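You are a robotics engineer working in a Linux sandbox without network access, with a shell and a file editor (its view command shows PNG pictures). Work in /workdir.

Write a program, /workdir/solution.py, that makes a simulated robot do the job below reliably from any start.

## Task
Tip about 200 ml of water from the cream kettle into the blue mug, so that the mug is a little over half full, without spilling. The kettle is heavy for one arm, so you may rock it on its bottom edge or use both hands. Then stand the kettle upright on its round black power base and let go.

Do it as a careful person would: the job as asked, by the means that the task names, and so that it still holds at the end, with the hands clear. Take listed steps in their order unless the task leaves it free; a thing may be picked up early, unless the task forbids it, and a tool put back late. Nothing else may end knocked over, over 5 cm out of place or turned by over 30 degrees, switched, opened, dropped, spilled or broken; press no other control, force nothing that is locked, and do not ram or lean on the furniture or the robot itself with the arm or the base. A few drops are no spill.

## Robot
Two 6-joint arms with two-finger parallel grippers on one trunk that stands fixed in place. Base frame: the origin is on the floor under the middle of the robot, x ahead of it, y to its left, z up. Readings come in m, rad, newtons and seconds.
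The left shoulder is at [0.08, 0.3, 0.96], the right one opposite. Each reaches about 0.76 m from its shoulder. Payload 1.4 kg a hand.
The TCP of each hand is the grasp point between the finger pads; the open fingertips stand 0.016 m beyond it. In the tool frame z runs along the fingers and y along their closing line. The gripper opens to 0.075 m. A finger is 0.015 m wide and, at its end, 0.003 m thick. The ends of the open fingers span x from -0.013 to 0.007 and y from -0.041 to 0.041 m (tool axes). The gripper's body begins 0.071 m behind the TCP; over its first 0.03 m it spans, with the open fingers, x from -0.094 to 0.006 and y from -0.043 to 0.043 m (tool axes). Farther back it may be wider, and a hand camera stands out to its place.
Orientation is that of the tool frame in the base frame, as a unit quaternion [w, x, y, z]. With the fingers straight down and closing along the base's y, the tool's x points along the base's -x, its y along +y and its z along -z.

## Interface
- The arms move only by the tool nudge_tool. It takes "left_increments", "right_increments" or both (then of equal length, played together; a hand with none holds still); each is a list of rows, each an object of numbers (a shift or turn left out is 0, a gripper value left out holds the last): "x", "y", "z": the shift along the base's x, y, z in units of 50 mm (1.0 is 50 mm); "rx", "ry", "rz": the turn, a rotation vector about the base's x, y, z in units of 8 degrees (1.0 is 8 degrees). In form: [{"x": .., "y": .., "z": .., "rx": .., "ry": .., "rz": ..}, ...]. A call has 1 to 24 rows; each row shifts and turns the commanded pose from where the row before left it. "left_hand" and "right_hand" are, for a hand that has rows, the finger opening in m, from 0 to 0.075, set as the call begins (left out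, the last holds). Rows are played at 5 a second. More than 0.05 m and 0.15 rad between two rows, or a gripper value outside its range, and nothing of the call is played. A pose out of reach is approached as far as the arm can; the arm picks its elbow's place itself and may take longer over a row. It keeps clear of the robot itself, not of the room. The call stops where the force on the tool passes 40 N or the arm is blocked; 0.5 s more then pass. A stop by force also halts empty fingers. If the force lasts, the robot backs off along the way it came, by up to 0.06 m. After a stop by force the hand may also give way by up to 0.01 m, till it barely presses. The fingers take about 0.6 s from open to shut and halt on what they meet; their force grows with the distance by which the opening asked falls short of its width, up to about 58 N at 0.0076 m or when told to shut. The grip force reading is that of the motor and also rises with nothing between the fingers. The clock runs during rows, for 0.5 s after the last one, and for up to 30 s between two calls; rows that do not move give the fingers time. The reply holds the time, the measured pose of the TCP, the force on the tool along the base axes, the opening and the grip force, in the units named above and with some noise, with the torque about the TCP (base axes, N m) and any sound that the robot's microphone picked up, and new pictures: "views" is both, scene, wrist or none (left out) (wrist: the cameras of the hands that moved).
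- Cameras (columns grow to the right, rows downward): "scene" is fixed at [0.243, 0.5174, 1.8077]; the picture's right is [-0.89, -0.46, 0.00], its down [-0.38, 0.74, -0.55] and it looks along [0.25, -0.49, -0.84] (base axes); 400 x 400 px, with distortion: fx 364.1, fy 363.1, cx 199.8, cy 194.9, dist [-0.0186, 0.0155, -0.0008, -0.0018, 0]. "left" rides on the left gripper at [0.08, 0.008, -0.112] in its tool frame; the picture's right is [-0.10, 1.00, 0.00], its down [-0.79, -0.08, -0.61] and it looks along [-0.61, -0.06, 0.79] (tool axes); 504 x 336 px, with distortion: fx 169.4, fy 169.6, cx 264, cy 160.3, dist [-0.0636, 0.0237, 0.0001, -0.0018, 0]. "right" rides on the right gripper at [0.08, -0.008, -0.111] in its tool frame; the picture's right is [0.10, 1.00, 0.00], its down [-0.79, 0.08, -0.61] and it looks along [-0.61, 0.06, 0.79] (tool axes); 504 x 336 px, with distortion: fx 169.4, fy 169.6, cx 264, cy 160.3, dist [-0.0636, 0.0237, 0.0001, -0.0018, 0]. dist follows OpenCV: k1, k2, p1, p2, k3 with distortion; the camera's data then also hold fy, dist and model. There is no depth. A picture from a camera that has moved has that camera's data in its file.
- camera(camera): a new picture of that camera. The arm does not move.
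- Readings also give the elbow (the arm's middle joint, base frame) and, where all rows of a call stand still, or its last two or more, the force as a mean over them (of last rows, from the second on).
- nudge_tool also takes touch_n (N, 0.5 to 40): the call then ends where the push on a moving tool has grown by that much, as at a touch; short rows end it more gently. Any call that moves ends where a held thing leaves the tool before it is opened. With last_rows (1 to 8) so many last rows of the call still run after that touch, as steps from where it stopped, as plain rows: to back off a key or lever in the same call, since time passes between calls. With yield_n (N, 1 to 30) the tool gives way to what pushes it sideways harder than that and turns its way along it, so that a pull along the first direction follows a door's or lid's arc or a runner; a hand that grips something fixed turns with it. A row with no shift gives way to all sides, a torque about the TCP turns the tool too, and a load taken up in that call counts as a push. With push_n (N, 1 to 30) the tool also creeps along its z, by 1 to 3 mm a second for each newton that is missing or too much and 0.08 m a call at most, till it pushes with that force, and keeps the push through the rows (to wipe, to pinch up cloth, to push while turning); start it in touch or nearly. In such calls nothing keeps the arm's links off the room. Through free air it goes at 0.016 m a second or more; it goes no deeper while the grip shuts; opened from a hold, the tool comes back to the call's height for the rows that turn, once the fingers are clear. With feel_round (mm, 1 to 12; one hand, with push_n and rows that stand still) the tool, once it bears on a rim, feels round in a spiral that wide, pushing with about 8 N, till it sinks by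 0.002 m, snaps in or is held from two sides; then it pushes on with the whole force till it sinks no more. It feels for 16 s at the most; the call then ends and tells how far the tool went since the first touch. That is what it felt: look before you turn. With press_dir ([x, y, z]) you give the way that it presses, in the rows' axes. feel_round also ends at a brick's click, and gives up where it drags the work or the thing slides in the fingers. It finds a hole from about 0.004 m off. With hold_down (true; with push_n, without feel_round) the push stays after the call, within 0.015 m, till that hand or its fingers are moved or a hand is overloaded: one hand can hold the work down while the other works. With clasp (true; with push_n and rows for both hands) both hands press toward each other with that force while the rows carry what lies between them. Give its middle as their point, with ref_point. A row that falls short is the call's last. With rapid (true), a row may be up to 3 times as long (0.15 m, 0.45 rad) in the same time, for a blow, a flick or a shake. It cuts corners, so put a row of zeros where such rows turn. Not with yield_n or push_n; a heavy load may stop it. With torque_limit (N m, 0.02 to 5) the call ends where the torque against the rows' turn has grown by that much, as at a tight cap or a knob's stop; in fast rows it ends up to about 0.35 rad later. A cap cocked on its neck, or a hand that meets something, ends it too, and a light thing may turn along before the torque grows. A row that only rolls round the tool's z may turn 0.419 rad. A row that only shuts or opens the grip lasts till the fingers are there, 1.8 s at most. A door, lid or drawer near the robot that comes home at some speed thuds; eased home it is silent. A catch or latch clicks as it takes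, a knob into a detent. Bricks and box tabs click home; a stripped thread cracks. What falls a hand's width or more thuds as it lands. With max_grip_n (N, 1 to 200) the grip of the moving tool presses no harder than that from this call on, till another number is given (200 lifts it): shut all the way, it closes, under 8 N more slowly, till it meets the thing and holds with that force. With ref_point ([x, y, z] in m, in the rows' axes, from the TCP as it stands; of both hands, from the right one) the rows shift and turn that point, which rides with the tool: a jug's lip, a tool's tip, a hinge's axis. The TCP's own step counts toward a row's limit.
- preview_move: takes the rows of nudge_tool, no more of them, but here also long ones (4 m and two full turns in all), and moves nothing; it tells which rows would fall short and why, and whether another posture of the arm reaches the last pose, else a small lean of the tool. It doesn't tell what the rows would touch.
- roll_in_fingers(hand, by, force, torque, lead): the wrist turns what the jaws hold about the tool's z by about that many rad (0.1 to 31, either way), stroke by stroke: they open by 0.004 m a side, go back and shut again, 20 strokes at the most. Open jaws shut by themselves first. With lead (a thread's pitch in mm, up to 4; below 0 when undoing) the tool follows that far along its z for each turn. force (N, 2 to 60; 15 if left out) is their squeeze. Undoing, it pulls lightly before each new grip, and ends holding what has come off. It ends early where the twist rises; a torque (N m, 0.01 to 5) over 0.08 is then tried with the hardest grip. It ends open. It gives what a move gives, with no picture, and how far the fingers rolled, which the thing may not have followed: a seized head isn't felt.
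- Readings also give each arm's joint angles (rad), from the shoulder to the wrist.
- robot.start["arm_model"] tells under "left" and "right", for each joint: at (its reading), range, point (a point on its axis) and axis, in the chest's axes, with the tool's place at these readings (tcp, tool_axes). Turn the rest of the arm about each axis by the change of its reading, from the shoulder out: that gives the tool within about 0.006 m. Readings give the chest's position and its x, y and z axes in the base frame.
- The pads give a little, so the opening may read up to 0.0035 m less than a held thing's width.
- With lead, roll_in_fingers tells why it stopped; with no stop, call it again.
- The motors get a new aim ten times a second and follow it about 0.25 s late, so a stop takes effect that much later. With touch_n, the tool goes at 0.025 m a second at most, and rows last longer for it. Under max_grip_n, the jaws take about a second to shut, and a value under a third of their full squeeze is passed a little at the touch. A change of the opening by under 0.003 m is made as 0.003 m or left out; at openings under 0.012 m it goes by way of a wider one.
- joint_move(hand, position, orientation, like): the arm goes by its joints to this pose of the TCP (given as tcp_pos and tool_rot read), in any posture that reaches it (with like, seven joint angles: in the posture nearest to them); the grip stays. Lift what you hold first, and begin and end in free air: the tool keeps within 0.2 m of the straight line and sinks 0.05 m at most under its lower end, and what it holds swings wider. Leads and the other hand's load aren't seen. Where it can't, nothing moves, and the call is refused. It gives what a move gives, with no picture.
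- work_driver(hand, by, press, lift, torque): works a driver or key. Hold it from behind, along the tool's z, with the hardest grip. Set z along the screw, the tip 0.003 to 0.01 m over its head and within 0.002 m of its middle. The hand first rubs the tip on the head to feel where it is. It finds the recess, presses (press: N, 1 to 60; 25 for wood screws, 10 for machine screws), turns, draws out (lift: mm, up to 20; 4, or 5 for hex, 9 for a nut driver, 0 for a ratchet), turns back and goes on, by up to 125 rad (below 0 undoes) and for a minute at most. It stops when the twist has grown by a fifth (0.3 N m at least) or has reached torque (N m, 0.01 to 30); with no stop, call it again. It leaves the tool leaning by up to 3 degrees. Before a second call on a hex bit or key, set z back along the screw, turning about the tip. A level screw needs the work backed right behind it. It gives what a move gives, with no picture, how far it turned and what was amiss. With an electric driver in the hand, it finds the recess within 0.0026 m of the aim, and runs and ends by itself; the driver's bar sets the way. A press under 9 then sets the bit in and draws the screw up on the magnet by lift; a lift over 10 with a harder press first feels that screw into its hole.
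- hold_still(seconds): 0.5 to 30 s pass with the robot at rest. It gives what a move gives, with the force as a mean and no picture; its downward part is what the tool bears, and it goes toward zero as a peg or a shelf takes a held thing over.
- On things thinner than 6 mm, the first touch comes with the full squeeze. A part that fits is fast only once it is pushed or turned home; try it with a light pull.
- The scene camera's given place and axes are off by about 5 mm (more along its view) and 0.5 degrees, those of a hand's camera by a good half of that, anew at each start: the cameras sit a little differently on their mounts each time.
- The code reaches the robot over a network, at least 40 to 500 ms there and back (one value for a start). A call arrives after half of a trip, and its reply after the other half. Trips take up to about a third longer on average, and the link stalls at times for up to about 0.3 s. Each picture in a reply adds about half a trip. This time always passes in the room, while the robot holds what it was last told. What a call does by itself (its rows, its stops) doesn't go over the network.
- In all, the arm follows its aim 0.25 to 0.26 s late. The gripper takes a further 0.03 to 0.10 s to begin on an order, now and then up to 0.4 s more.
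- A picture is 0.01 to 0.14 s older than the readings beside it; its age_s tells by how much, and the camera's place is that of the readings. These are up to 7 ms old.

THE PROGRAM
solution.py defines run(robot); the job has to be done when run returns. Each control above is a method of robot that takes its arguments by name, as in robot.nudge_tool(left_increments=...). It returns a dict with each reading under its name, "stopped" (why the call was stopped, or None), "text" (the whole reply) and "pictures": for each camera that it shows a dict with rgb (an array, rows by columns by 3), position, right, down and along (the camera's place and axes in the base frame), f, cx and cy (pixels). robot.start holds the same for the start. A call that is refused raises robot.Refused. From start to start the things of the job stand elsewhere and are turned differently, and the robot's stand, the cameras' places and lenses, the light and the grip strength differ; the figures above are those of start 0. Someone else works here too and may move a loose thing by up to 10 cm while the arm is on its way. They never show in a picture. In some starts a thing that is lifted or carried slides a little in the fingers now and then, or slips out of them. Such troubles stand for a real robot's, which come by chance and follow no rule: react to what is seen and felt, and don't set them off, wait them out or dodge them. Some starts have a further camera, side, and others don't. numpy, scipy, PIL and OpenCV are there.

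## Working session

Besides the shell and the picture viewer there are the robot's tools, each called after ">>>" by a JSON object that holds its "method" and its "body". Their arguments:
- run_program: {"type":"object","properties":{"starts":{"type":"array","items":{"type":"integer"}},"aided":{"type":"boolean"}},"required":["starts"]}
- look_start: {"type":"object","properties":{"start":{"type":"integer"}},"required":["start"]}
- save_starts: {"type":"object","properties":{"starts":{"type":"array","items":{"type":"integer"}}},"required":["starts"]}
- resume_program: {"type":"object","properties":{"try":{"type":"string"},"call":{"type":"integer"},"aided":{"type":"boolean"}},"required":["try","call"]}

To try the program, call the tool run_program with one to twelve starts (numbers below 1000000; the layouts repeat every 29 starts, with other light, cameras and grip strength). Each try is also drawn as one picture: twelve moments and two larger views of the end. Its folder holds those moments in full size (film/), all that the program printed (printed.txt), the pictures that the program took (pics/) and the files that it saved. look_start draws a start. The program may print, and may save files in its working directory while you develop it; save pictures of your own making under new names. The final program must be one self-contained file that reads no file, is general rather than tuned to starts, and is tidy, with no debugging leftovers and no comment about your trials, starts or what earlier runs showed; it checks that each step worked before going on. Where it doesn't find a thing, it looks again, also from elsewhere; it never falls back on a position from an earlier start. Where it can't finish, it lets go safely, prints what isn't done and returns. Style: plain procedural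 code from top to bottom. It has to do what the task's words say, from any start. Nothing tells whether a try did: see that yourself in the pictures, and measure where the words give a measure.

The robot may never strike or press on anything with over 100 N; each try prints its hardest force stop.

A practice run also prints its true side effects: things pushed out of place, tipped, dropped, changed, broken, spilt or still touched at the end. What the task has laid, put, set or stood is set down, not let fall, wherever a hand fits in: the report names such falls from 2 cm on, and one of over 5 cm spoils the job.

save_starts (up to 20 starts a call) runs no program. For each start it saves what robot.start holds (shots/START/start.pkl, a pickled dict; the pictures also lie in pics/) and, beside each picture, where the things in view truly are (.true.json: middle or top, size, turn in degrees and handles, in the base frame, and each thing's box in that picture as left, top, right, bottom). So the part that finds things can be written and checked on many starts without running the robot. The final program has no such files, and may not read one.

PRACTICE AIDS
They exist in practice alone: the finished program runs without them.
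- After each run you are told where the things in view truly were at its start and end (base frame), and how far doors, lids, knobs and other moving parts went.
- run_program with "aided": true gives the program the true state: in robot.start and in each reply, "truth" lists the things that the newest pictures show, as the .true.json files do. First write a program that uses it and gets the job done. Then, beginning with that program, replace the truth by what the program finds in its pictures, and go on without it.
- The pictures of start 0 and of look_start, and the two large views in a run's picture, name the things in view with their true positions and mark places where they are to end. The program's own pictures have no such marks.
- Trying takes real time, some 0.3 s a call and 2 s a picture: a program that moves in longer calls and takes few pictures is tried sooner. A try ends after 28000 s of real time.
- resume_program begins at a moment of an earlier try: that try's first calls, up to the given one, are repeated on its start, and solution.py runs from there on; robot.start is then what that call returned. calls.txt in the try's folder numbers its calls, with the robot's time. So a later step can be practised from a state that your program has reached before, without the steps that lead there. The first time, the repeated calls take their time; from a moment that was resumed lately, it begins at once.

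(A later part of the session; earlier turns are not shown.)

```bash
cd /workdir && cat dev/final.py && python dev/final.py /tmp/x.py && sed -n 1,260p /tmp/x.py
```

```text
import glob,re,ast,sys
text=''.join(open(f).read() for f in sorted(glob.glob('/workdir/src/[0-8]*.py')))
out=[l for l in text.split('\n') if not re.match(r'\s*(DEBUG_\w+|TELL)\(',l) and not re.match(r'\s*state\["score"\] =',l)]
text='\n'.join(out)
text=text.replace('''    state["streak"] = line_scores''','''    streak = line_scores''').replace('state["streak"]','streak').replace('except robot.Refused as refusal:','except robot.Refused:')
assert 'DEBUG' not in text and 'TELL' not in text
tree=ast.parse(text)
names={n.id for n in ast.walk(tree) if isinstance(n,ast.Name) and isinstance(n.ctx,ast.Load)}
top=[n.name for n in tree.body if isinstance(n,ast.FunctionDef)]+[t.id for n in tree.body if isinstance(n,ast.Assign) for x in n.targets for t in ast.walk(x) if isinstance(t,ast.Name)]
print('unused top-level:',[n for n in top if n not in names and n!='run'])
import builtins
for f in tree.body:
    if isinstance(f,ast.FunctionDef):
        st={n.id for n in ast.walk(f) if isinstance(n,ast.Name) and isinstance(n.ctx,ast.Store)}|{a.arg for a in ast.walk(f) if isinstance(a,ast.arg)}|{n.name for n in ast.walk(f) if isinstance(n,ast.FunctionDef)}
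        ld={n.id for n in ast.walk(f) if isinstance(n,ast.Name) and isinstance(n.ctx,ast.Load)}
        un=st-ld-{'_',f.name}; unknown=ld-st-set(top)-set(dir(builtins))-{'np','cv2','median_filter','differential_evolution','Rotation'}
        if un or unknown: print(f.name,'unused',un,'unknown',unknown)
print(len(text.split('\n')),'lines; longest',max(map(len,text.split('\n'))),'; over 140:',sum(len(l)>140 for l in text.split('\n')))
open(sys.argv[1] if len(sys.argv)>1 else '/workdir/solution.py','w').write(text)
unused top-level: []
mug_outline unused {'z'} unknown set()
see_fingers unused {'eye'} unknown set()
carrying_load unused {'origin'} unknown set()
1419 lines; longest 148 ; over 140: 5
import cv2
import numpy as np
from scipy.ndimage import median_filter
from scipy.optimize import differential_evolution
from scipy.spatial.transform import Rotation

DEG = np.pi / 180
UP = np.array([0.0, 0.0, 1.0])

# The arms: joints are base turn, shoulder, elbow, wrist pitch, wrist yaw and roll.
SHOULDER = {"left": np.array([0.06, 0.3, 0.96]), "right": np.array([0.06, -0.3, 0.96])}
UPPER_ARM, FOREARM, WRIST_LINK, ELBOW_BEND = 0.264, 0.25234, 0.074, 0.24008
WRIST_TO_TCP = np.array([0.044, 0.0, 0.1663])
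LEVEL_HAND = np.array([[0, 0, 1.0], [0, 1, 0], [-1, 0, 0]])
JOINT_LOW = np.array([-140, -85, 19, -86, -86, -116]) * DEG
JOINT_HIGH = np.array([140, 116, 170, 86, 86, 116]) * DEG
STIFFNESS = np.array([80, 80, 80, 10.5, 10.5, 10.5])
FRICTION = np.array([0.2, 0.7, 0.6, 0.45, 0.35, 0.35]) * DEG
DROOP = np.array([0.0, 0.3, -0.2, -0.5, 0.0, 0.0]) * DEG

# Each camera's error has twelve numbers: in the joints of its arm, then a turn and a shift on its mount.
CAMERAS = {"left": np.arange(12), "right": 12 + np.arange(12), "scene": 24 + np.arange(12), "side": 36 + np.arange(12)}
HAND_DOUBT = np.r_[np.array([1.2, 1.8, 1.8, 3, 2.7, 3, 0.3, 0.3, 0.3]) * DEG, 0.0017, 0.0017, 0.0035]
FIXED_DOUBT = np.r_[np.zeros(6), np.full(3, 0.5 * DEG), 0.005, 0.005, 0.01]
JOINT_PLAY = 0.25 * DEG
NO_TRIM = np.zeros(3), np.eye(3)

# The newest reply, the cameras' errors and the doubt in them, what each arm was told, and what is known of the things.
state = {}


def unit(angle):
    return np.array([np.cos(angle), np.sin(angle), 0.0])


def bearing(vector):
    return np.arctan2(vector[1], vector[0])


def wrap(angle):
    return (angle + np.pi) % (2 * np.pi) - np.pi


def flat(vector):
    return np.hypot(vector[0], vector[1])


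def turn(vector):
    return Rotation.from_rotvec(vector).as_matrix()


def turn_of(matrix):
    return Rotation.from_matrix(matrix).as_rotvec()


def about(axis, angle):
    c, s = np.cos(angle), np.sin(angle)
    if axis == "x":
        return np.array([[1, 0, 0], [0, c, -s], [0, s, c]])
    if axis == "y":
        return np.array([[c, 0, s], [0, 1, 0], [-s, 0, c]])
    return np.array([[c, -s, 0], [s, c, 0], [0, 0, 1]])


def hand(heading, pitch, roll=0.0):
    """Tool axes for fingers that point along heading and down by pitch; unrolled, the camera is underneath."""
    return about("z", heading) @ about("y", pitch) @ about("x", roll) @ LEVEL_HAND


def joints_for(side, place, axes):
    """Joint angles for a tool pose, and the reach in m that is to spare there."""
    wrist = place - axes @ WRIST_TO_TCP - SHOULDER[side]
    swing = bearing(wrist)
    local = about("z", -swing) @ axes @ LEVEL_HAND.T
    yaw = np.arcsin(np.clip(local[1, 0], -1, 1))
    pitch = np.arctan2(-local[2, 0], local[0, 0])
    rest = (about("y", pitch) @ about("z", yaw)).T @ local
    out = flat(wrist) - 0.02 - WRIST_LINK * np.cos(pitch)
    up = wrist[2] + WRIST_LINK * np.sin(pitch)
    span = np.hypot(out, up)
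    reached = min(span, UPPER_ARM + FOREARM - 0.0012)
    bend = np.arccos(max((reached**2 - UPPER_ARM**2 - FOREARM**2) / (2 * UPPER_ARM * FOREARM), -1))
    shoulder = np.arctan2(out, up) - np.arctan2(FOREARM * np.sin(bend), UPPER_ARM + FOREARM * np.cos(bend))
    elbow = bend + ELBOW_BEND
    angles = [swing, shoulder, elbow, pitch + np.pi / 2 - shoulder - elbow, yaw, np.arctan2(rest[2, 1], rest[1, 1])]
    return np.array(angles), UPPER_ARM + FOREARM - span


def arm_points(side, joints):
    """Shoulder, elbow, forearm's end, wrist and TCP for these joint angles, and the tool axes."""
    swing, shoulder, elbow, wrist_pitch, yaw, roll = joints
    fore, pitch = shoulder + elbow - ELBOW_BEND, shoulder + elbow + wrist_pitch - np.pi / 2
    links = [[0.02, 0, 0], [UPPER_ARM * np.sin(shoulder), 0, UPPER_ARM * np.cos(shoulder)],
             [FOREARM * np.sin(fore), 0, FOREARM * np.cos(fore)],
             [WRIST_LINK * np.cos(pitch), 0, -WRIST_LINK * np.sin(pitch)]]
    points = np.cumsum(links, axis=0) @ about("z", swing).T + SHOULDER[side]
    axes = about("z", swing) @ about("y", pitch) @ about("z", yaw) @ about("x", roll) @ LEVEL_HAND
    return np.vstack([points, points[-1] + axes @ WRIST_TO_TCP]), axes


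def pose_for(side, joints):
    points, axes = arm_points(side, joints)
    return points[-1], axes


def joint_error(side):
    return state["errors"][CAMERAS[side][:6]]


def joints_to(side, place, axes):
    """As joints_for, but as the joints will read: allows for the error last seen in their readings."""
    joints, spare = joints_for(side, place, axes)
    return joints - joint_error(side), spare


def spare_reach(side, place, axes):
    """Reach to spare at a pose; below zero it is too far, or beyond a joint's range."""
    joints, spare = joints_to(side, place, axes)
    beyond = np.delete(np.maximum(JOINT_LOW - joints, joints - JOINT_HIGH), 2).max()
    return min(spare, -0.3 * beyond)


def give(side, joints, load):
    """How far each joint has to be told beyond its angle for the TCP to exert a load (force, then torque)."""
    place, axes = pose_for(side, joints)
    nearby = [pose_for(side, joints + 1e-5 * step) for step in np.eye(6)]
    levers = np.array([np.r_[p - place, turn_of(a @ axes.T)] for p, a in nearby]) / 1e-5
    return levers @ load / STIFFNESS


def measured(side):
    w, x, y, z = state["reply"][side + "_tool_rot"]
    return np.array(state["reply"][side + "_tcp_pos"]), Rotation.from_quat([x, y, z, w]).as_matrix()


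def grip_width(side):
    return state["reply"][side + "_grip_width"]


def read_joints(side):
    return joints_for(side, *measured(side))[0]


def actual(side):
    return pose_for(side, read_joints(side) + joint_error(side))


def sent(side):
    return pose_for(side, state[side]["joints"] + joint_error(side))


def restart_from_here(side):
    """Takes the arm to be meant, and told, to be where it reads."""
    state[side].update(joints=read_joints(side), told=measured(side), trim=NO_TRIM)


def eased(count):
    return (1 - np.cos(np.pi * np.arange(1, count + 1) / count)) / 2


def aim_for(side, place, axes, load=None):
    """What to tell a hand next for it to come to a pose, allowing for the joints' droop and friction and for a load.

    It always stays a little short of a straight arm, from which the elbow may bend the wrong way."""
    arm, joints = state[side], joints_to(side, place, axes)[0]
    arm["way"] = np.clip(arm["way"] + (joints - arm["joints"]) / (0.4 * DEG), -1, 1)
    arm["joints"] = joints
    extra = np.zeros(6) if load is None else give(side, joints, load)
    place, axes = pose_for(side, np.clip(joints + DROOP + extra + (FRICTION + 0.1 * np.abs(extra)) * arm["way"], JOINT_LOW, JOINT_HIGH))
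    return pose_for(side, joints_for(side, place + arm["trim"][0], arm["trim"][1] @ axes)[0])


def went_through(side, reply):
    state["reply"] = reply
    if reply["stopped"]:
        print(f"The {side} arm {reply['stopped'][:80]}")
        restart_from_here(side)
    return not reply["stopped"]


def follow(robot, side, poses, opening=None, loads=None, **options):
    """Takes a hand through poses, a row or more for each. False if it was stopped."""
    rows = []
    for index, pose in enumerate(poses):
        (start, start_axes), (goal, goal_axes) = state[side]["told"], aim_for(side, *pose, loads and loads[index])
        shift, spin = goal - start, turn_of(goal_axes @ start_axes.T)
        count = int(max(np.linalg.norm(shift) / 0.048, np.linalg.norm(spin) / 0.145)) + 1
        rows += [dict(zip(("x", "y", "z", "rx", "ry", "rz"), (np.r_[shift / 0.05, spin / (8 * DEG)] / count).tolist()))] * count
        state[side]["told"] = goal, goal_axes
    if opening is not None:
        options[side + "_hand"] = opening
    return all(went_through(side, robot.nudge_tool(**{side + "_increments": rows[first:first + 24]}, **options))
               for first in range(0, len(rows), 24))


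def step(robot, side, pose, load=None):
    """A short move by the joints. Under load, rows would count as blocked where the arm rests far below its command."""
    state[side]["trim"] = NO_TRIM
    place, axes = aim_for(side, *pose, load)
    try:
        reply = robot.joint_move(hand=side, position=place.tolist(), orientation=Rotation.from_matrix(axes).as_quat()[[3, 0, 1, 2]].tolist(),
                                 like=list(state["reply"][side + "_joint angles"]))
    except robot.Refused:
        return follow(robot, side, [pose], loads=[load])
    state[side]["told"] = place, axes
    return went_through(side, reply)


def move(robot, side, place, axes=None, pace=4 * DEG, **options):
    """A move in which the joints turn together, starting and ending gently, by pace a row on average."""
    start = state[side]["joints"] + joint_error(side)
    goal = joints_for(side, place, sent(side)[1] if axes is None else axes)[0]
    path = [pose_for(side, start + (goal - start) * share) for share in eased(int(np.abs(goal - start).max() / pace) + 2)]
    return follow(robot, side, path + path[-1:], **options)


def set_fingers(robot, side, opening, force=200, rows=5):
    return follow(robot, side, [sent(side)] * rows, opening, max_grip_n=force)


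def settle(robot, side, within=0.003):
    """In free air, trims the command till the hand reads where it was sent."""
    for _ in range(3):
        (place, axes), (goal, goal_axes), (shift, spin) = actual(side), sent(side), state[side]["trim"]
        if np.linalg.norm(place - goal) < within:
            break
        state[side]["trim"] = shift + 0.7 * (goal - place), turn(0.5 * turn_of(goal_axes @ axes.T)) @ spin
        if not follow(robot, side, [sent(side)] * 3):
            return False
    return True


# The things. A kettle's axes stand on the middle of its foot, x toward the spout; a mug's x is its handle.
BENCH, FOOT, MUG_HEIGHT = 0.86, 0.876, 0.095
HANDLE = [(-0.066, 0, 0.1783), (-0.1052, 0, 0.1783), (-0.1219, 0, 0.1598), (-0.1268, 0, 0.0692), (-0.1165, 0, 0.0467), (-0.08, 0, 0.0355)]
BEAK = [(0.0574, -0.0236, 0.196), (0.079, 0, 0.196), (0.0574, 0.0236, 0.196)]
LID, LID_FRONT = [(0.059, 0.1963), (0.0582, 0.2), (0.045, 0.2034), (0.025, 0.2057)], 0.045
LID_KNOB, BRIM = [(0.008, 0.2164), (0.0113, 0.219), (0.0113, 0.2236), (0.0085, 0.2255)], (0.0625, 0.193)
FINGER = [[(0.005, 0.0033, 0.015), (0.005, 0.0072, -0.008), (0.005, 0.0162, -0.03), (0.005, 0.0236, -0.048)],
          [(-0.0088, 0, 0.013), (-0.0198, 0, 0), (-0.0319, 0, -0.02), (-0.0463, 0, -0.04)]]

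# Kinds of edges: the thing's side of it is darker, bluer, just different or less blue.
DARK, BLUE, ANY, WARM = 0, 1, 2, 3


def kettle_radius(z):
    return 0.0815 - 0.1122 * z


def ring(radius, z, count):
    angles = np.linspace(-np.pi, np.pi, count, endpoint=False)
    return np.c_[radius * np.cos(angles), radius * np.sin(angles), np.full(count, z)]


def edge(points, inside, kind, keep=True, closed=False):
    """Rows of an outline: a point, its tangent, the way to the thing's own side, and the kind of edge."""
    along = np.roll(points, -1, 0) - np.roll(points, 1, 0) if closed else np.gradient(points, axis=0)
    inward = inside - points
    along, inward = (v / np.linalg.norm(v, axis=1, keepdims=True) for v in (along, inward))
    return np.c_[points, along, inward, np.broadcast_to(kind, len(points)), np.broadcast_to(keep, len(points))]
```

```bash
cd /workdir && sed -n 260,640p /tmp/x.py
```

```text
    return np.c_[points, along, inward, np.broadcast_to(kind, len(points)), np.broadcast_to(keep, len(points))]


def path_through(corners, count):
    """Evenly spaced points on a path through corners."""
    path = np.array(corners)
    lengths = np.r_[0, np.cumsum(np.linalg.norm(np.diff(path, axis=0), axis=1))]
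    return np.stack([np.interp(np.linspace(0, lengths[-1], count), lengths, c) for c in path.T], 1)


def tube_edges(path, radius, eye, kind):
    aside = np.cross(np.gradient(path, axis=0), eye - path)
    aside *= radius / np.linalg.norm(aside, axis=1, keepdims=True)
    return [edge(path + sign * aside, path, kind) for sign in (-1, 1)]


def cone_edges(low, high, eye, kind, count):
    """The two sides of a cone's silhouette, between rings given as (radius, z)."""
    slope = (high[0] - low[0]) / (high[1] - low[1])
    half = np.arccos(np.clip((low[0] + slope * (eye[2] - low[1])) / flat(eye), -1, 1))
    radii, heights = np.linspace(low, high, count).T
    axis = heights[:, None] * UP
    return [edge(axis + radii[:, None] * unit(bearing(eye) + sign * half), axis, kind, 0 < half < np.pi) for sign in (-1, 1)]


def facing(points, eye):
    """How squarely the wall of a round body faces eye at these points."""
    return (points * (eye - points))[:, :2].sum(1) / flat(points.T) / np.linalg.norm(eye - points, axis=1)


def drop_hidden(rows, eye, radius_at, top):
    """Unmarks the rows that lie behind a round body."""
    sight = eye - rows[:, :3]
    sight /= np.linalg.norm(sight, axis=1, keepdims=True)
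    probe = rows[:, None, :3] + sight[:, None] * np.linspace(0.004, 0.24, 40)[:, None]
    z = probe[..., 2]
    within = (z > 0) & (z < top) & (np.hypot(probe[..., 0], probe[..., 1]) < radius_at(z) - 0.0015)
    rows[within.any(1), 10] = 0
    return rows


def hull_edge(points, eye, kind, count):
    """The silhouette of the convex body that has these points."""
    sight = points.mean(0) - eye
    across = unit(bearing(sight) + np.pi / 2)
    seen = (points - eye) @ np.c_[across, np.cross(sight, across)] / ((points - eye) @ sight)[:, None]
    corners = points[cv2.convexHull(seen.astype(np.float32), returnPoints=False).ravel()]
    return edge(path_through(np.vstack([corners, corners[0]]), count + 1)[1:], points.mean(0), kind, closed=True)


def kettle_outline(eye):
    """The lid, its knob, the beak, the dark foot, the water gauge, the sides and the handle, as seen from eye."""
    band, brim = ring(kettle_radius(0.016), 0.016, 64), ring(*BRIM, 48)
    heights = np.r_[np.linspace(0.034, 0.1374, 12), 0.1374, np.linspace(0.1374, 0.034, 12), 0.034]
    angles = 77.8 * DEG + np.r_[np.full(12, -0.0125), 0, np.full(12, 0.0125), 0] / kettle_radius(heights)
    gauge = np.c_[kettle_radius(heights) * np.cos(angles), kettle_radius(heights) * np.sin(angles), heights]
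    lid = hull_edge(np.minimum(np.vstack([ring(*circle, 48) for circle in LID]), [LID_FRONT, 1, 1]), eye, DARK, 56)
    knob = hull_edge(np.vstack([ring(*circle, 24) for circle in LID_KNOB]) + [0.013, 0, 0], eye, DARK, 16)
    behind = knob[:, :3] + (knob[:, :3] - eye) * (knob[:, 2:3] - 0.2) / np.maximum(eye[2] - knob[:, 2:3], 1e-3)
    knob[:, 10] = flat(behind.T) > 0.064
    lid[:, 10] = eye[2] > 0.17
    body = np.vstack([lid, knob, edge(path_through(BEAK, 10), 0.196 * UP, ANY, eye[2] > 0.17),
                      edge(brim, brim - UP, ANY, (facing(brim, eye) > 0.1) & (eye[2] < 0.17), closed=True),
                      edge(band, band - UP, DARK, facing(band, eye) > 0.25, closed=True),
                      edge(gauge, gauge.mean(0), DARK, facing(gauge, eye) > 0.25, closed=True),
                      *cone_edges((kettle_radius(0.03), 0.03), (kettle_radius(0.18), 0.18), eye, ANY, 14)])
    sight = (eye - body[:, :3]) / np.linalg.norm(eye - body[:, :3], axis=1, keepdims=True)
    offset = path_through(HANDLE, 40)[None] - body[:, None, :3]
    ahead = (offset * sight[:, None]).sum(2)
    body[((ahead > 0) & ((offset**2).sum(2) - ahead**2 < 0.015**2)).any(1), 10] = 0
    return drop_hidden(np.vstack([body, *tube_edges(path_through(HANDLE, 22), 0.0108, eye, DARK)]), eye, kettle_radius, 0.195)


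def base_outline(eye):
    low, high = ring(0.0894, BENCH - FOOT, 48), ring(0.0894, 0.004, 48)
    front = facing(low, eye) > 0
    return np.vstack([edge(low, 0 * UP, DARK, front, closed=True), edge(high, 0 * UP, DARK, ~front, closed=True)])


def covered_base_outline(eye):
    return drop_hidden(base_outline(eye), eye, lambda z: kettle_radius(z) + 0.008, 0.2)


def mug_outline(eye):
    rim, foot = ring(0.0393, MUG_HEIGHT, 36), ring(0.037, 0.002, 36)
    bow = np.linspace(-1.3, 1.3, 12)
    handle = np.c_[0.039 + 0.0318 * np.cos(bow), 0 * bow, 0.053 + 0.0318 * np.sin(bow)]
    rows = np.vstack([edge(rim, MUG_HEIGHT * UP, np.where(facing(rim, eye) > 0.15, WARM, ANY), closed=True),
                      edge(foot, 0.01 * UP, BLUE, facing(foot, eye) > 0, closed=True),
                      *cone_edges((0.037, 0.012), (0.0393, 0.085), eye, BLUE, 8), *tube_edges(handle, 0.006, eye, ANY)])
    return drop_hidden(rows, eye, lambda z: 0.038, 0.094)


def finger_outline(half):
    """Both fingers, so far from the middle, as their hand's camera sees them."""
    sides = [(path_through(corners, 20) + [0, half, 0]) * [1, sign, 1] for corners in FINGER for sign in (-1, 1)]
    return np.vstack([edge(points, points.mean(0) + UP, ANY) for points in sides])


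def project(picture, points):
    """Pixels of points in the base frame."""
    offset = points - picture["position"]
    depth = np.maximum(offset @ picture["along"], 0.01)
    x, y = (np.clip(offset @ picture[way] / depth, -2, 2) for way in ("right", "down"))
    k1, k2, p1, p2, k3 = picture.get("dist", np.zeros(5))
    r2 = x * x + y * y
    grow = 1 + r2 * (k1 + r2 * (k2 + r2 * k3))
    u = x * grow + 2 * p1 * x * y + p2 * (r2 + 2 * x * x)
    v = y * grow + 2 * p2 * x * y + p1 * (r2 + 2 * y * y)
    return np.stack([picture["f"] * u + picture["cx"], picture.get("fy", picture["f"]) * v + picture["cy"]], -1)


def robot_mask(picture, camera, sides):
    """The pixels that these arms and hands may cover."""
    mask = np.zeros(picture["rgb"].shape[:2], np.uint8)
    for side in sides:
        place, axes = measured(side)
        half = grip_width(side) / 2
        parts = [[(x, sign * y, z) for z, xs, ys in ((0.018, (-0.013, 0.007), (half, half + 0.004)),
                                                     (-0.062, (-0.09, 0.007), (half, half + 0.028))) for x in xs for y in ys] for sign in (-1, 1)]
        parts.append([(x, y, z) for x in (-0.094, 0.008) for y in (-0.05, 0.05) for z in (-0.055, -0.14)])
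        for part in parts:
            corners = project(picture, place + np.array(part) @ axes.T)
            cv2.fillConvexPoly(mask, cv2.convexHull(corners.astype(np.int32)), 1)
        if side != camera:
            points = arm_points(side, joints_for(side, place, axes)[0])[0]
            for point in np.vstack([np.linspace(a, b, 8) for a, b in zip(points[:3], points[1:4])]):
                depth = (point - picture["position"]) @ picture["along"]
                if depth > 0.08:
                    cv2.circle(mask, project(picture, point).astype(int).tolist(), int(0.05 * picture["f"] / depth), 1, -1)
    return cv2.dilate(mask, np.ones((7, 7), np.uint8))


def prepare(picture, camera, sides=SHOULDER):
    """Adds layers to a picture: brightness and warmth of colour against the light nearby, and 1 where the robot isn't in the way."""
    picture = {key: np.array(value, float) if key in ("position", "right", "down", "along") else value
               for key, value in picture.items()}
    rgb = cv2.GaussianBlur(picture["rgb"].astype(np.float32), (0, 0), 0.7)
    light = cv2.GaussianBlur(rgb.mean(2), (0, 0), 12) + 30
    shade, warmth = rgb.mean(2) / light, (rgb[..., 0] - rgb[..., 2]) / light
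    picture["layers"] = np.dstack([shade, warmth, 1 - robot_mask(picture, camera, sides)]).astype(np.float32)
    picture["camera"], picture["joints"] = camera, read_joints(camera) if camera in SHOULDER else None
    return picture


def sample(layers, pixels):
    """The layers at pixels of any shape; 0 beyond the picture."""
    grid = pixels.reshape(-1, pixels.shape[-2], 2).astype(np.float32)
    values = [cv2.remap(layers, part[..., 0], part[..., 1], cv2.INTER_LINEAR) for part in np.array_split(grid, len(grid) // 30000 + 1)]
    return np.concatenate(values).reshape(*pixels.shape[:-1], -1)


def edge_strength(layers, pixels, normals, kinds, gap=1.0):
    """How well the picture shows edges of these kinds at pixels (..., n, 2), and whether they can be seen."""
    inner, outer = sample(layers, pixels + gap * normals), sample(layers, pixels - gap * normals)
    darker, bluer = np.moveaxis(outer - inner, -1, 0)[:2]
    strength = np.choose(kinds.astype(int), [darker, bluer, np.hypot(darker, 1.5 * bluer), -bluer])
    seen = np.minimum(inner[..., 2], outer[..., 2]) > 0.99
    return np.maximum(strength, 0) * seen, seen


def true_camera(picture, errors):
    """The picture with its camera where it truly is."""
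    camera, error = picture["camera"], errors[CAMERAS[picture["camera"]]]
    axes = np.c_[picture["right"], picture["down"], picture["along"]]
    position, axes = picture["position"] + axes @ error[9:], axes @ turn(error[6:9])
    if picture["joints"] is not None:
        (read, read_tool), (place, tool) = (pose_for(camera, picture["joints"] + extra) for extra in (0, error[:6]))
        position, axes = place + tool @ read_tool.T @ (position - read), tool @ read_tool.T @ axes
    return {**picture, "position": position, "right": axes[:, 0], "down": axes[:, 1], "along": axes[:, 2]}


def outline_in(picture, model, values):
    """A model's visible outline: its pixels, normals and kinds, and a function for how the pixels move with each value.

    The values are the cameras' errors followed by those of the model."""
    eye = true_camera(picture, values)["position"]
    parts = [outline((eye - origin) @ axes) for outline, origin, axes in model(values[48:])]
    parts = [rows[rows[:, 10] > 0] for rows in parts]

    def pixels(values, nudge=None):
        points = [origin + (rows[:, :3] + (0 if nudge is None else 0.001 * rows[:, nudge:nudge + 3])) @ axes.T
                  for rows, (_, origin, axes) in zip(parts, model(values[48:]))]
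        return project(true_camera(picture, values), np.vstack(points))

    def slopes():
        result = np.zeros((*here.shape, len(values)))
        for column in np.r_[CAMERAS[picture["camera"]], 48:len(values)]:
            result[..., column] = (pixels(values + 1e-4 * (np.arange(len(values)) == column)) - here) / 1e-4
        return result

    here = pixels(values)
    along, inward = pixels(values, 3) - here, pixels(values, 6) - here
    normals = along[:, ::-1] * [1, -1] / (np.linalg.norm(along, axis=1, keepdims=True) + 1e-9)
    normals *= np.sign((normals * inward).sum(1, keepdims=True))
    return here, normals, np.vstack(parts)[:, 9], slopes


def nearest_edges(picture, model, values, reach):
    """For each point of the outline: how far off the picture's edge is, the trust in that, whether it is in sight, and its slopes."""
    here, normals, kinds, slopes = outline_in(picture, model, values)
    offsets = np.arange(-reach, reach + 0.1, 0.25)
    strength, seen = edge_strength(picture["layers"], here + offsets[:, None, None] * normals, normals, kinds)
    best = np.argmax(strength * np.exp(-(offsets[:, None] / (2.4 * reach)) ** 2), 0)
    miss, height = offsets[best], strength[best, np.arange(len(best))]
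    trust = np.clip((height - 0.03) / 0.12, 0, 1) * seen.all(0) * (np.abs(miss) < reach)
    return miss, trust, seen.all(0), (slopes() * normals[..., None]).sum(1)


def refine(pictures, model, values, prior, doubt, reaches=(6, 4, 3, 2, 2)):
    """Pulls a model onto the edges in pictures, against a prior and the doubt (covariance) in it.

    Gives the values, the doubt that is left and, for each picture, the share of its edges found and the share in sight."""
    for reach in reaches:
        views = [nearest_edges(picture, model, values, reach) for picture in pictures]
        miss, trust, _, slopes = (np.concatenate(part) for part in zip(*views))
        step = np.zeros(len(values))
        for _ in range(4):
            weight = trust / (1 + ((miss - slopes @ step) / (0.3 * reach)) ** 2) / 2.0**2
            left = np.linalg.solve(np.eye(len(values)) + doubt @ slopes.T @ (weight[:, None] * slopes), doubt)
            step = prior - values + left @ slopes.T @ (weight * (miss - slopes @ (prior - values)))
        values = values + step
    found = [(trust * np.exp(-0.5 * (miss - slopes @ step) ** 2)).sum() / max(seen.sum(), 1) for miss, trust, seen, slopes in views]
    return values, (left + left.T) / 2, np.array(found), np.array([view[2].mean() for view in views])


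def best_shift(picture, model, values, span, step=2.0):
    """The shift in pixels, up to span, at which the outline fits the picture best, and how well it does there."""
    here, normals, kinds, _ = outline_in(picture, model, values)
    steps = np.arange(-span, span + 0.1, step)
    shifts = np.stack(np.meshgrid(steps, steps), -1).reshape(-1, 1, 2)
    strength, seen = edge_strength(picture["layers"], here + shifts, normals, kinds, 0.5 + step)
    scores = (np.minimum(strength, 0.3) - 0.1 * seen).sum(1)
    return shifts[np.argmax(scores), 0], scores.max()


def shifted(picture, model, values, doubt, shift):
    """The likeliest values that move the outline by shift pixels, and the doubt that is left."""
    slopes = outline_in(picture, model, values)[3]().mean(0)
    gain = doubt @ slopes.T @ np.linalg.inv(slopes @ doubt @ slopes.T + 0.25 * np.eye(2))
    return values + gain @ shift, doubt - gain @ slopes @ doubt


def kettle_axes(spout, tilt=0.0, lean=0.0):
    return about("z", spout) @ about("x", lean) @ about("y", tilt)


def standing_kettle(values):
    """Values: the kettle's x, y and spout bearing, and the base's offset from it."""
    x, y, spout, base_x, base_y = values
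    return [(kettle_outline, np.array([x, y, FOOT]), about("z", spout)),
            (covered_base_outline, np.array([x + base_x, y + base_y, FOOT]), np.eye(3))]


def kettle_alone(values):
    return standing_kettle(values)[:1]


def resting_kettle(values):
    """Values: x and y of the middle of the kettle's foot, its spout bearing, tilt and lean, and the base's x and y."""
    axes = kettle_axes(*values[2:5])
    return [(kettle_outline, np.r_[values[:2], FOOT + kettle_radius(0) * flat(axes[:, 2])], axes),
            (covered_base_outline, np.r_[values[5:], FOOT], np.eye(3))]


def bare_base(values):
    return [(base_outline, np.r_[values[:2], FOOT], np.eye(3))]


def standing_mug(values):
    """Values: the mug's x, y and handle bearing."""
    return [(mug_outline, np.array([values[0], values[1], BENCH]), about("z", values[2]))]


def patch(picture, places, radii, heights, angles):
    """Brightness and warmth on rings round each of many places; angles count from the camera's side. Neutral where hidden."""
    picture = true_camera(picture, state["errors"])
    toward = np.arctan2(*(picture["position"][:2] - places).T[::-1])[:, None, None] + np.array(angles)
    radii, heights = np.array(radii)[:, None], np.array(heights)[:, None]
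    points = np.stack(np.broadcast_arrays(places[:, :1, None] + radii * np.cos(toward), places[:, 1:, None] + radii * np.sin(toward), heights), -1)
    values = sample(picture["layers"], project(picture, points))
    return np.where(values[..., 2] > 0.99, values[..., 0], 0.7), values[..., 1] * (values[..., 2] > 0.99)


def kettle_likeness(picture, places):
    """A light body between a dark lid and a dark foot."""
    heights, front = np.array([0.04, 0.1, 0.16]), np.linspace(-1, 1, 5)
    body = patch(picture, places, kettle_radius(heights), FOOT + heights, front)[0]
    lid = patch(picture, places, [0.02, 0.045], [FOOT + 0.2] * 2, np.arange(6) * np.pi / 3)[0]
    foot = patch(picture, places, [0.083, 0.089], [FOOT + 0.006, FOOT - 0.005], front)[0]
    return body.mean((1, 2)) - np.maximum(lid.mean((1, 2)), foot.mean((1, 2)))


def base_likeness(picture, places):
    """A dark disc on a lighter bench."""
    around = np.arange(16) * np.pi / 8
    inside = patch(picture, places, [0.05, 0.078], [FOOT] * 2, around)[0]
    return patch(picture, places, [0.105], [BENCH], around)[0].mean((1, 2)) - inside.mean((1, 2))


def mug_likeness(picture, places):
    """A round rim with a blue side under it or a blue handle beside it."""
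    around, rim = np.arange(24) * np.pi / 12, BENCH + MUG_HEIGHT
    side = patch(picture, places, [0.038] * 2, [BENCH + 0.03, BENCH + 0.07], np.linspace(-1, 1, 5))[1]
    handle = patch(picture, places, [0.052, 0.066], [rim - 0.013, rim - 0.02], around)[1]
    blue = np.clip(np.maximum(-side.mean((1, 2)), -handle.mean(1).min(1)) / 0.12, 0, 1)
    likely = blue > 0.1
    if likely.any():
        shade, warmth = patch(picture, places[likely], [0.036, 0.043], [rim] * 2, around)
        blue[likely] *= np.minimum(np.hypot(shade[:, 0] - shade[:, 1], 1.5 * (warmth[:, 0] - warmth[:, 1])) / 0.3, 1).mean(1)
    return blue * likely


def search(picture, model, likeness, extra=(), near=None):
    """Looks for a thing all over the bench, or within 0.14 m of a place. Gives its values, or None."""
    places = np.stack(np.meshgrid(np.arange(0.2, 1.05, 0.004), np.arange(-0.7, 0.7, 0.004)), -1).reshape(-1, 2)
    if near is not None:
        places = places[np.linalg.norm(places - near[:2], axis=1) < 0.14]
    scores = likeness(picture, places)
    spread = np.r_[np.zeros(48), 0.02, 0.02, 0.3, extra]
    best, top = (0, None), scores.max()
    for _ in range(5):
        place, like = places[np.argmax(scores)], scores.max()
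        if like <= max(0.6 * top, 0.2):
            break
        scores[np.linalg.norm(places - place, axis=1) < 0.03] = 0
        trials = [np.r_[state["errors"], place, angle, np.zeros(len(extra))] for angle in np.arange(-180, 180, 6) * DEG]
        fits = [best_shift(picture, model, values, 4, 1.0) for values in trials]
        for index in np.argsort([-score for _, score in fits])[:3]:
            values = shifted(picture, model, trials[index], np.diag(spread**2 * (np.arange(len(spread)) < 50)), fits[index][0])[0]
            values, _, (found,), (in_sight,) = refine([picture], model, values, values, np.diag(spread**2), (3, 2, 2, 2))
            merit = best_shift(picture, model, values, 0, 1.0)[1]
            if found > 0.55 and in_sight > 0.55 and merit > best[0]:
                best = (merit, values[48:])
    return best[1]


def look(robot, camera, sides=SHOULDER):
    return prepare(robot.camera(camera=camera)["pictures"][camera], camera, sides)


def fit(pictures, model, guess, spread, span=16, tries=4, learn=True, least=0.45):
    """Fits a model in pictures, starting from several guesses, and learns their cameras' errors.

    Gives the model's values, or None if the last picture doesn't show it. Others that don't are left out."""
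    prior, random, best = np.r_[state["errors"], guess], np.random.default_rng(0), None
    doubt = np.diag(np.r_[np.zeros(48), spread] ** 2)
    doubt[:48, :48] = state["doubt"] * learn
    for picture in pictures:
        if learn and picture["joints"] is not None:
            doubt[CAMERAS[picture["camera"]][:6], CAMERAS[picture["camera"]][:6]] += JOINT_PLAY**2
    for trial in range(tries):
        loose = trial % 2
        values, rest = random.multivariate_normal(prior, 0.3 * (trial > 1) * doubt, check_valid="ignore"), doubt
        for picture in pictures:
            values, rest = shifted(picture, model, values, rest, best_shift(picture, model, values, span)[0])
        values, rest, found, in_sight = refine(pictures, model, values, prior, doubt * 4**loose, (14, 14, 9) * loose + (6, 4, 3, 2, 2))
        if best is None or found @ in_sight > best[2] @ best[3] + 0.02:
            best = values, rest, found, in_sight
        if best[2].min() > 0.75:
            break
    values, rest, found, in_sight = best
    shown = np.minimum(found / least, in_sight / 0.22)
    if shown[:-1].min(initial=1) < 1:
        worst = np.argmin(shown[:-1])
        return fit(pictures[:worst] + pictures[worst + 1:], model, guess, spread, span, tries, learn, least)
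    if shown[-1] < 1:
        return None
    if learn:
        state["errors"], state["doubt"] = values[:48], rest[:48, :48]
    return values[48:]


def see_fingers(robot, side):
    """Learns from the fingers' place in its picture how a hand's camera sits on its mount."""
    picture = {**look(robot, side, ()), "joints": None}

    def fingers(_):
        return [(lambda eye: finger_outline(grip_width(side) / 2), *measured(side))]

    fit([picture], fingers, np.zeros(0), np.zeros(0), 8)
```

```bash
cd /workdir && sed -n 640,1010p /tmp/x.py
```

```text
    fit([picture], fingers, np.zeros(0), np.zeros(0), 8)


# Places on the kettle, in its own axes, and its weight with the water in N.
TOE, LIP = np.array([0.08, 0, 0]), np.array([0.0767, 0, 0.196])
BAR, KNOB = np.array([-0.1238, 0, 0.124]), np.array([0.013, 0, 0.215])
HAND_ON_BAR = about("y", 3.1 * DEG) @ hand(-85 * DEG, -2 * DEG)
GRIP = BAR + 0.006 * HAND_ON_BAR[:, 2]
MIDDLE_OF_MASS, WEIGHT = np.array([-0.004, 0, 0.085]), 14.0
RESTING, POISED = 0.15, 0.35

# Balls (x, y, z, radius) that cover a hand in its tool axes and the kettle in its own.
HAND_BALLS = np.array([[-0.003, 0, 0, 0.02], [-0.025, 0, -0.035, 0.04], [-0.044, 0, -0.09, 0.062],
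                       [-0.044, 0, -0.15, 0.05], [0.07, 0, -0.115, 0.035], [0.025, 0, -0.13, 0.03]])
KETTLE_BALLS = np.array([[0, 0, 0.04, 0.09], [0, 0, 0.11, 0.08], [0, 0, 0.175, 0.07], [0.06, 0, 0.185, 0.025],
                         [-0.11, 0, 0.06, 0.035], [-0.11, 0, 0.15, 0.04]])
CAMERA_PLACE = {"left": np.array([0.08, 0.008, -0.112]), "right": np.array([0.08, -0.008, -0.111])}
CAMERA_AXES = np.array([[0, 1, 0], [-0.79, 0, -0.61], [-0.61, 0, 0.79]])
OTHER = {"left": "right", "right": "left"}


def kettle_with(local, point, spout, tilt):
    """The kettle's origin and axes when a place on it is at point."""
    axes = kettle_axes(spout, tilt)
    return point - axes @ local, axes


def hand_on(origin, axes):
    """The hand's pose that goes with a pose of the held kettle."""
    place, tool = state["grasp"]
    return origin + axes @ place, axes @ tool


def kettle_in(point, axes):
    """The pose of the held kettle that goes with a pose of the hand."""
    place, tool = state["grasp"]
    return point - axes @ tool.T @ place, axes @ tool.T


def held_kettle(side, hand_pose=actual):
    return kettle_in(*hand_pose(side))


def carrying_load(origin, axes):
    lever = axes @ (MIDDLE_OF_MASS - state["grasp"][0])
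    return state["weight"] * np.r_[UP, np.cross(lever, UP)]


def sag(side, kettle, load):
    """The way from the hand to its command when it holds the kettle in this pose."""
    joints = joints_to(side, *hand_on(*kettle))[0]
    return pose_for(side, joints + give(side, joints, load) + DROOP)[0] - pose_for(side, joints)[0]


def placed(balls, origin, axes):
    return np.c_[origin + balls[:, :3] @ axes.T, balls[:, 3]]


def arm_balls(side, place, axes):
    points = arm_points(side, joints_for(side, place, axes)[0])[0]
    links = np.vstack([np.linspace(a, b, 5) for a, b in zip(points[:3], points[1:4])])
    return np.vstack([placed(HAND_BALLS, place, axes), np.c_[links, np.full(len(links), 0.045)]])


def gap(first, second):
    return (np.linalg.norm(first[:, None, :3] - second[None, :, :3], axis=2) - first[:, None, 3] - second[None, :, 3]).min()


def lip_pose(values):
    """The kettle's origin and axes for its lip's place and its spout bearing, tilt and lean."""
    axes = kettle_axes(*values[3:])
    return values[:3] - axes @ LIP, axes


def lip_values(origin, axes):
    return np.r_[origin + axes @ LIP, Rotation.from_matrix(axes).as_euler("ZXY")[[0, 2, 1]]]


def tipped_kettle(values):
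    return [(kettle_outline, *lip_pose(values))]


def pouring_values(mug, spout, tilt, higher=0.0):
    """The lip is over the mug's near half, as low as it can be with the foot clear of what lies on the bench."""
    drop = (kettle_axes(spout, tilt) @ (LIP - TOE))[2]
    lip = np.r_[mug[:2], max(BENCH + 0.125, BENCH + 0.085 + drop) + higher] - 0.014 * unit(spout)
    return np.r_[lip, spout, tilt, 0.0]


def pouring_cost(side, mug, spout):
    """Low where the arm sags little, has room to move and is far from its wrist's limits."""
    worst = 0
    for tilt in np.array([45, 65, 85]) * DEG:
        kettle = lip_pose(pouring_values(mug, spout, tilt))
        joints, spare = joints_to(side, *hand_on(*kettle))
        room = np.minimum(joints - JOINT_LOW, JOINT_HIGH - joints).min()
        balls = placed(KETTLE_BALLS, *kettle)
        worst = max(worst, np.linalg.norm(sag(side, kettle, carrying_load(*kettle))) + 0.15 * max(abs(joints[4]) - 66 * DEG, 0)
                    + 0.5 * max(12 * DEG - room, 0) + 2 * max(0.03 - spare, 0) + max(0.13 - (balls[:, 0] - balls[:, 3]).min(), 0))
    return worst


def pouring_way(side, mug):
    """The best bearing for the spout."""
    spouts = bearing(np.r_[mug[:2], 0] - SHOULDER[side]) + np.arange(-20, 121, 4) * DEG
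    return min(spouts, key=lambda spout: pouring_cost(side, mug, spout))


def view_margin(points, eye, axes):
    """How far points lie inside the part of a hand's picture that its shut fingers leave free, as a tangent."""
    right, down, along = CAMERA_AXES @ axes.T @ (points - eye).T
    across, down = np.abs(right) / np.maximum(along, 0.01), down / np.maximum(along, 0.01)
    return np.min([1.35 - across, 0.9 - np.abs(down), 0.8 * (across - 0.75 * down - 0.21)])


def watching_pose(side, mug, spout):
    """A pose from which this hand's camera looks into the mug and at the lip, clear of the kettle and the other arm."""
    sweep = [lip_pose(pouring_values(mug, spout, tilt * DEG, higher)) for tilt, higher in ((45, 0.06), (65, 0), (85, 0), (50, 0))]
    busy = np.vstack([np.vstack([placed(KETTLE_BALLS, *pose), arm_balls(OTHER[side], *hand_on(*pose))]) for pose in sweep])
    rim = np.r_[mug[:2], BENCH + MUG_HEIGHT]
    busy = np.vstack([busy, np.r_[rim, 0.04], np.r_[state["kettle"][:2], BENCH, 0.25]])
    wanted = rim + np.vstack([ring(0.04, -0.08, 8), ring(0.04, 0, 8), ring(0.02, 0.05, 4)])
    lid = sweep[1][0] + ring(0.06, 0.2, 8) @ sweep[1][1].T

    def pose(choice):
        around, elevation, distance, heading, pitch, roll = choice
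        eye = rim + distance * (np.cos(elevation) * unit(around) + np.sin(elevation) * UP)
        axes = hand(bearing(rim - SHOULDER[side]) + heading, pitch, roll)
        return eye - axes @ CAMERA_PLACE[side], axes

    def cost(choice):
        (around, elevation, distance), (place, axes) = choice[:3], pose(choice)
        eye, balls = place + axes @ CAMERA_PLACE[side], arm_balls(side, place, axes)
        lowest = (balls[:6, 2] - balls[:6, 3]).min()
        return (20 * max(0.03 - spare_reach(side, place, axes), 0) + 50 * max(0.035 - gap(balls, busy), 0)
                + 20 * max(BENCH + 0.13 - lowest, 0) + 3 * abs(distance - 0.18) + 2 * abs(elevation - 50 * DEG)
                + 0.8 * max(abs(wrap(around - spout)) - 98 * DEG, 0) + 3 * max(0.15 - view_margin(wanted, eye, axes), 0)
                + max(0.05 - view_margin(lid, eye, axes), 0))

    around = bearing(SHOULDER[side] - rim)
    bounds = [(around - 2.2, around + 2.2), (0.6, 1.2), (0.15, 0.3), (-1.4, 1.4), (-0.4, 1.5), (-2.0, 2.0)]
    results = [differential_evolution(cost, bounds, popsize=8, maxiter=80, seed=seed, polish=False) for seed in range(3)]
    return pose(min(results, key=lambda result: result.fun).x)


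def park(robot, side, swing=35 * DEG):
    """Folds an arm up and out of the way."""
    swing *= np.sign(SHOULDER[side][1])
    place = sent(side)[0]
    if place[2] < BENCH + 0.11:
        lean_back = np.array([0, -0.11 / flat(place - SHOULDER[side]), 0, 0, 0, 0])
        move(robot, side, *pose_for(side, state[side]["joints"] + joint_error(side) + lean_back))
    return move(robot, side, SHOULDER[side] + 0.27 * unit(swing) + 0.16 * UP, hand(swing, 50 * DEG))


def find(robot, model, likeness, extra=(), near=None):
    """Searches the fixed cameras' pictures for a thing. Gives its values and the picture that showed it."""
    for camera in state["fixed"]:
        picture = look(robot, camera)
        values = search(picture, model, likeness, extra, near)
        if values is not None:
            return values, picture
    return None, None


def find_anywhere(robot, model, likeness, extra=(), free=tuple(SHOULDER)):
    """As find; if need be, it moves the free arms out of the way and looks with their cameras too."""
    values = find(robot, model, likeness, extra)[0]
    for swing in (70 * DEG, -15 * DEG, 15 * DEG):
        for side in free:
            if values is None and park(robot, side, swing):
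                values = find(robot, model, likeness, extra)[0]
            if values is None:
                values = search(look(robot, side), model, likeness, extra)
    return values


def kettle_pose():
    x, y, spout = state["kettle"][:3]
    return np.array([x, y, FOOT]), kettle_axes(spout)


def sight_kettle(robot, side):
    """Finds the standing kettle anew, and where this hand truly is beside it."""
    values, picture = find(robot, standing_kettle, kettle_likeness, (0.003, 0.003), state["kettle"])
    pictures = ([] if values is None else [picture]) + [look(robot, side)]
    values = fit(pictures, standing_kettle, state["kettle"] if values is None else values, [0.02, 0.02, 0.15, 0.003, 0.003],
                 16 if joint_error(side).any() else 44, 8)
    if values is not None:
        state["kettle"], state["base"] = values, values[:2] + values[3:]
    return values is not None


def kettle_stays(robot):
    """Just before a grasp: False if a fixed camera shows that the kettle has been moved."""
    values, picture = find(robot, standing_kettle, kettle_likeness, (0.003, 0.003), state["kettle"])
    return values is None or flat(values - state["kettle"]) < (0.012 if picture["camera"] == "scene" else 0.03)


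def face_kettle(robot, side):
    """Looks at the kettle from well back, and from elsewhere if that fails."""
    for aside in (0, 20, -20):
        centre = kettle_pose()[0]
        heading = bearing(centre - SHOULDER[side]) + aside * DEG
        move(robot, side, centre - 0.3 * unit(heading) + 0.24 * UP, hand(heading, 45 * DEG), opening=0.06)
        settle(robot, side, 0.008)
        if sight_kettle(robot, side):
            return True
        park(robot, side)
        values = find_anywhere(robot, standing_kettle, kettle_likeness, (0.003, 0.003))
        if values is None:
            break
        state["kettle"] = values
    return False


def handy_spout(side):
    """The spout's bearing at which this hand reaches the standing kettle's handle best."""
    return bearing(np.r_[state["base"], 0] - SHOULDER[side]) + 58 * DEG


def carrying_side():
    """The left hand if it reaches the handle well, as the kettle then stays on the open side of the arm."""
    return "left" if spare_reach("left", *hand_on(np.r_[state["base"], FOOT], kettle_axes(handy_spout("left")))) > 0.025 else "right"


def wanted_turn():
    return wrap(handy_spout(state["carrier"]) - state["kettle"][2])


def knob_stroke(side):
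    """The grasp on the knob and the turn that the arm's reach allows in one go. At full stretch the fingertips have to do."""
    (centre, axes), angle, choices = kettle_pose(), wanted_turn(), []
    knob = centre + axes @ KNOB
    for half in np.sign(angle) * np.linspace(min(abs(angle) / 2, 30 * DEG), min(abs(angle) / 2, 8 * DEG), 8):
        for short, rise in ((0, 0), (0.003, 0), (0.006, 0), (0.009, 1), (0.012, 2), (0.012, 5)):
            tool, spin = hand(bearing(knob - SHOULDER[side]) - half, -(7 + rise) * DEG), about("z", 2 * half)
            place = knob - short * tool[:, 2] + 0.0009 * rise * UP
            spare = min(spare_reach(side, place, tool), spare_reach(side, centre + spin @ (place - centre), spin @ tool))
            merit = 0.02 * abs(half) - 0.6 * short - 0.00017 * rise**2 + min(spare, 0.01) + min(spare, 0.002)
            choices.append((merit, place, tool, 2 * half, spare))
    return max(choices, key=lambda choice: choice[0])[1:]


def let_go(robot, side, opening):
    """Opens the fingers once the arm has stopped pushing."""
    for _ in range(4):
        state[side]["joints"] = read_joints(side)
        follow(robot, side, [sent(side)] * 3)
        set_fingers(robot, side, opening)
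        if grip_width(side) > opening - 0.008:
            break


def swivel(robot, side, place, axes, angle, nearer=0.0):
    """From this grasp, turns the kettle on its base, and draws it nearer by so much."""
    centre, shares = kettle_pose()[0], np.r_[eased(int(abs(angle) / (3 * DEG)) + 2), 1, 1]
    spins, drawn = [about("z", angle * share) for share in shares], nearer * unit(bearing(axes[:, 2]))
    follow(robot, side, [(centre + spin @ (place - centre) - share * drawn, spin @ axes) for spin, share in zip(spins, shares)],
           loads=[np.r_[0, 0, 0, 0, 0, 0.3 * np.sign(angle)]] * len(spins))


def turn_by_knob(robot, side):
    """Takes the lid's knob and turns the kettle by one stroke, drawing it a little nearer if it is hard to reach."""
    place, axes = knob_stroke(side)[:2]
    heading, before = bearing(axes[:, 2]), kettle_pose()[0]
    move(robot, side, place - 0.15 * unit(heading) + 0.035 * UP, hand(heading, 27 * DEG))
    if not sight_kettle(robot, side) or flat(kettle_pose()[0] - before) > 0.025:
        return
    place, axes, angle, spare = knob_stroke(side)
    if (move(robot, side, place - 0.07 * unit(heading) + 0.025 * UP, axes, 3 * DEG) and kettle_stays(robot)
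            and move(robot, side, place - 0.015 * unit(heading) + 0.012 * UP, axes, 2 * DEG) and move(robot, side, place, axes, 1.5 * DEG)):
        settle(robot, side, 0.004)
        set_fingers(robot, side, 0.0, 50, 7)
        if 0.008 < grip_width(side) < 0.028:
            swivel(robot, side, place, axes, angle, np.clip(0.006 - spare, 0, 0.006))
        let_go(robot, side, 0.06)
    place, axes = sent(side)
    move(robot, side, place + 0.02 * UP - 0.025 * axes[:, 2], pace=2 * DEG)
    move(robot, side, place + 0.03 * UP - 0.11 * axes[:, 2], pace=3 * DEG)


def turn_kettle(robot):
    """With the nearer hand, turns the kettle till its handle suits the hand that is to carry it.

    It goes by the knob, unless that is barely in reach and the handle has come round far enough."""
    side = min(SHOULDER, key=lambda side: flat(kettle_pose()[0] - SHOULDER[side]))
    for strokes_left in range(8, -1, -1):
        seen = face_kettle(robot, side)
        if not seen or abs(wanted_turn()) < 9 * DEG or not strokes_left:
            break
        spare = knob_stroke(side)[3]
        if side != state["carrier"] or spare > 0.007 or spare_reach(side, *handle_grasp()) < min(spare, 0) - 0.006:
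            turn_by_knob(robot, side)
        elif take_handle(robot, side, [0.02]):
            swivel(robot, side, *actual(side), wanted_turn())
            leave_handle(robot, side)
    park(robot, side)
    return seen and abs(wanted_turn()) < 25 * DEG


def handle_grasp():
    origin, axes = kettle_pose()
    return origin + axes @ GRIP, axes @ HAND_ON_BAR


def holds_handle(side):
    return 0.016 < grip_width(side) < 0.033


def note_grasp(side, origin, axes):
    place, tool = actual(side)
    state["grasp"] = axes.T @ (place - origin), axes.T @ tool


def see_grasp(robot, side):
    """Measures in the hand's own picture how the kettle sits in the fingers. False if it has slid or turned in them."""
    origin, axes = held_kettle(side)

    def kettle_in_hand(values):
        turned = axes @ turn(values[3:])
        return [(kettle_outline, origin + axes @ (BAR + values[:3]) - turned @ BAR, turned)]

    values = fit([look(robot, side, [side])], kettle_in_hand, np.zeros(6), [0.002, 0.008, 0.012, 0.25, 0.06, 0.25], 8, 24, False, 0.5)
    if values is not None:
        note_grasp(side, *kettle_in_hand(values)[0][1:])
    miss, spin = state["grasp"][0] - GRIP, turn_of(state["grasp"][1] @ HAND_ON_BAR.T)
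    return holds_handle(side) and grip_width(side) < 0.0243 and miss[1:].max() < 0.011 and flat(spin) < 8 * DEG


def shut_on_handle(robot, side):
    """Shuts the fingers and learns from the hand's own picture where it truly is. Gives how far that is from the best grip."""
    set_fingers(robot, side, 0.0, rows=6)
    values = fit([look(robot, side, [side])], kettle_alone, state["kettle"], [0.006, 0.006, 0.06, 0, 0], 8, 12, least=0.5)
    if values is not None:
        state["kettle"] = values
    note_grasp(side, *kettle_pose())
    return np.abs(state["grasp"][0] - GRIP).max()


def take_handle(robot, side, misses):
    """Takes the handle from the side, one finger between it and the kettle. Each of misses allows one try to be so far off."""
    before, axes = handle_grasp()
    heading = bearing(axes[:, 2])
    move(robot, side, before - 0.145 * unit(heading) + 0.08 * UP, hand(heading + 10 * DEG, 30 * DEG), opening=0.05)
    if not sight_kettle(robot, side) or flat(handle_grasp()[0] - before) > 0.025:
        return False
    place, axes = handle_grasp()
    if (move(robot, side, place - 0.075 * axes[:, 2] + 0.05 * UP, axes) and move(robot, side, place - 0.055 * axes[:, 2] + 0.005 * UP, pace=2 * DEG)
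            and settle(robot, side) and kettle_stays(robot)):
        for allowed in misses:
            if not (move(robot, side, *handle_grasp(), 2 * DEG) and settle(robot, side)):
                break
            if shut_on_handle(robot, side) < allowed and holds_handle(side):
                return True
            let_go(robot, side, 0.05)
    leave_handle(robot, side)
    return False


def leave_handle(robot, side):
    if grip_width(side) < 0.04:
        let_go(robot, side, 0.05)
    place, axes = sent(side)
    move(robot, side, place - 0.06 * axes[:, 2] + 0.012 * UP, pace=2 * DEG)
    move(robot, side, place - 0.095 * axes[:, 2] + 0.11 * UP)


def resting_load(origin, axes, share):
    """What the hand exerts to balance the kettle on its toe and to take a share of its weight off the toe."""
    lever = axes @ (state["grasp"][0] - TOE)
```

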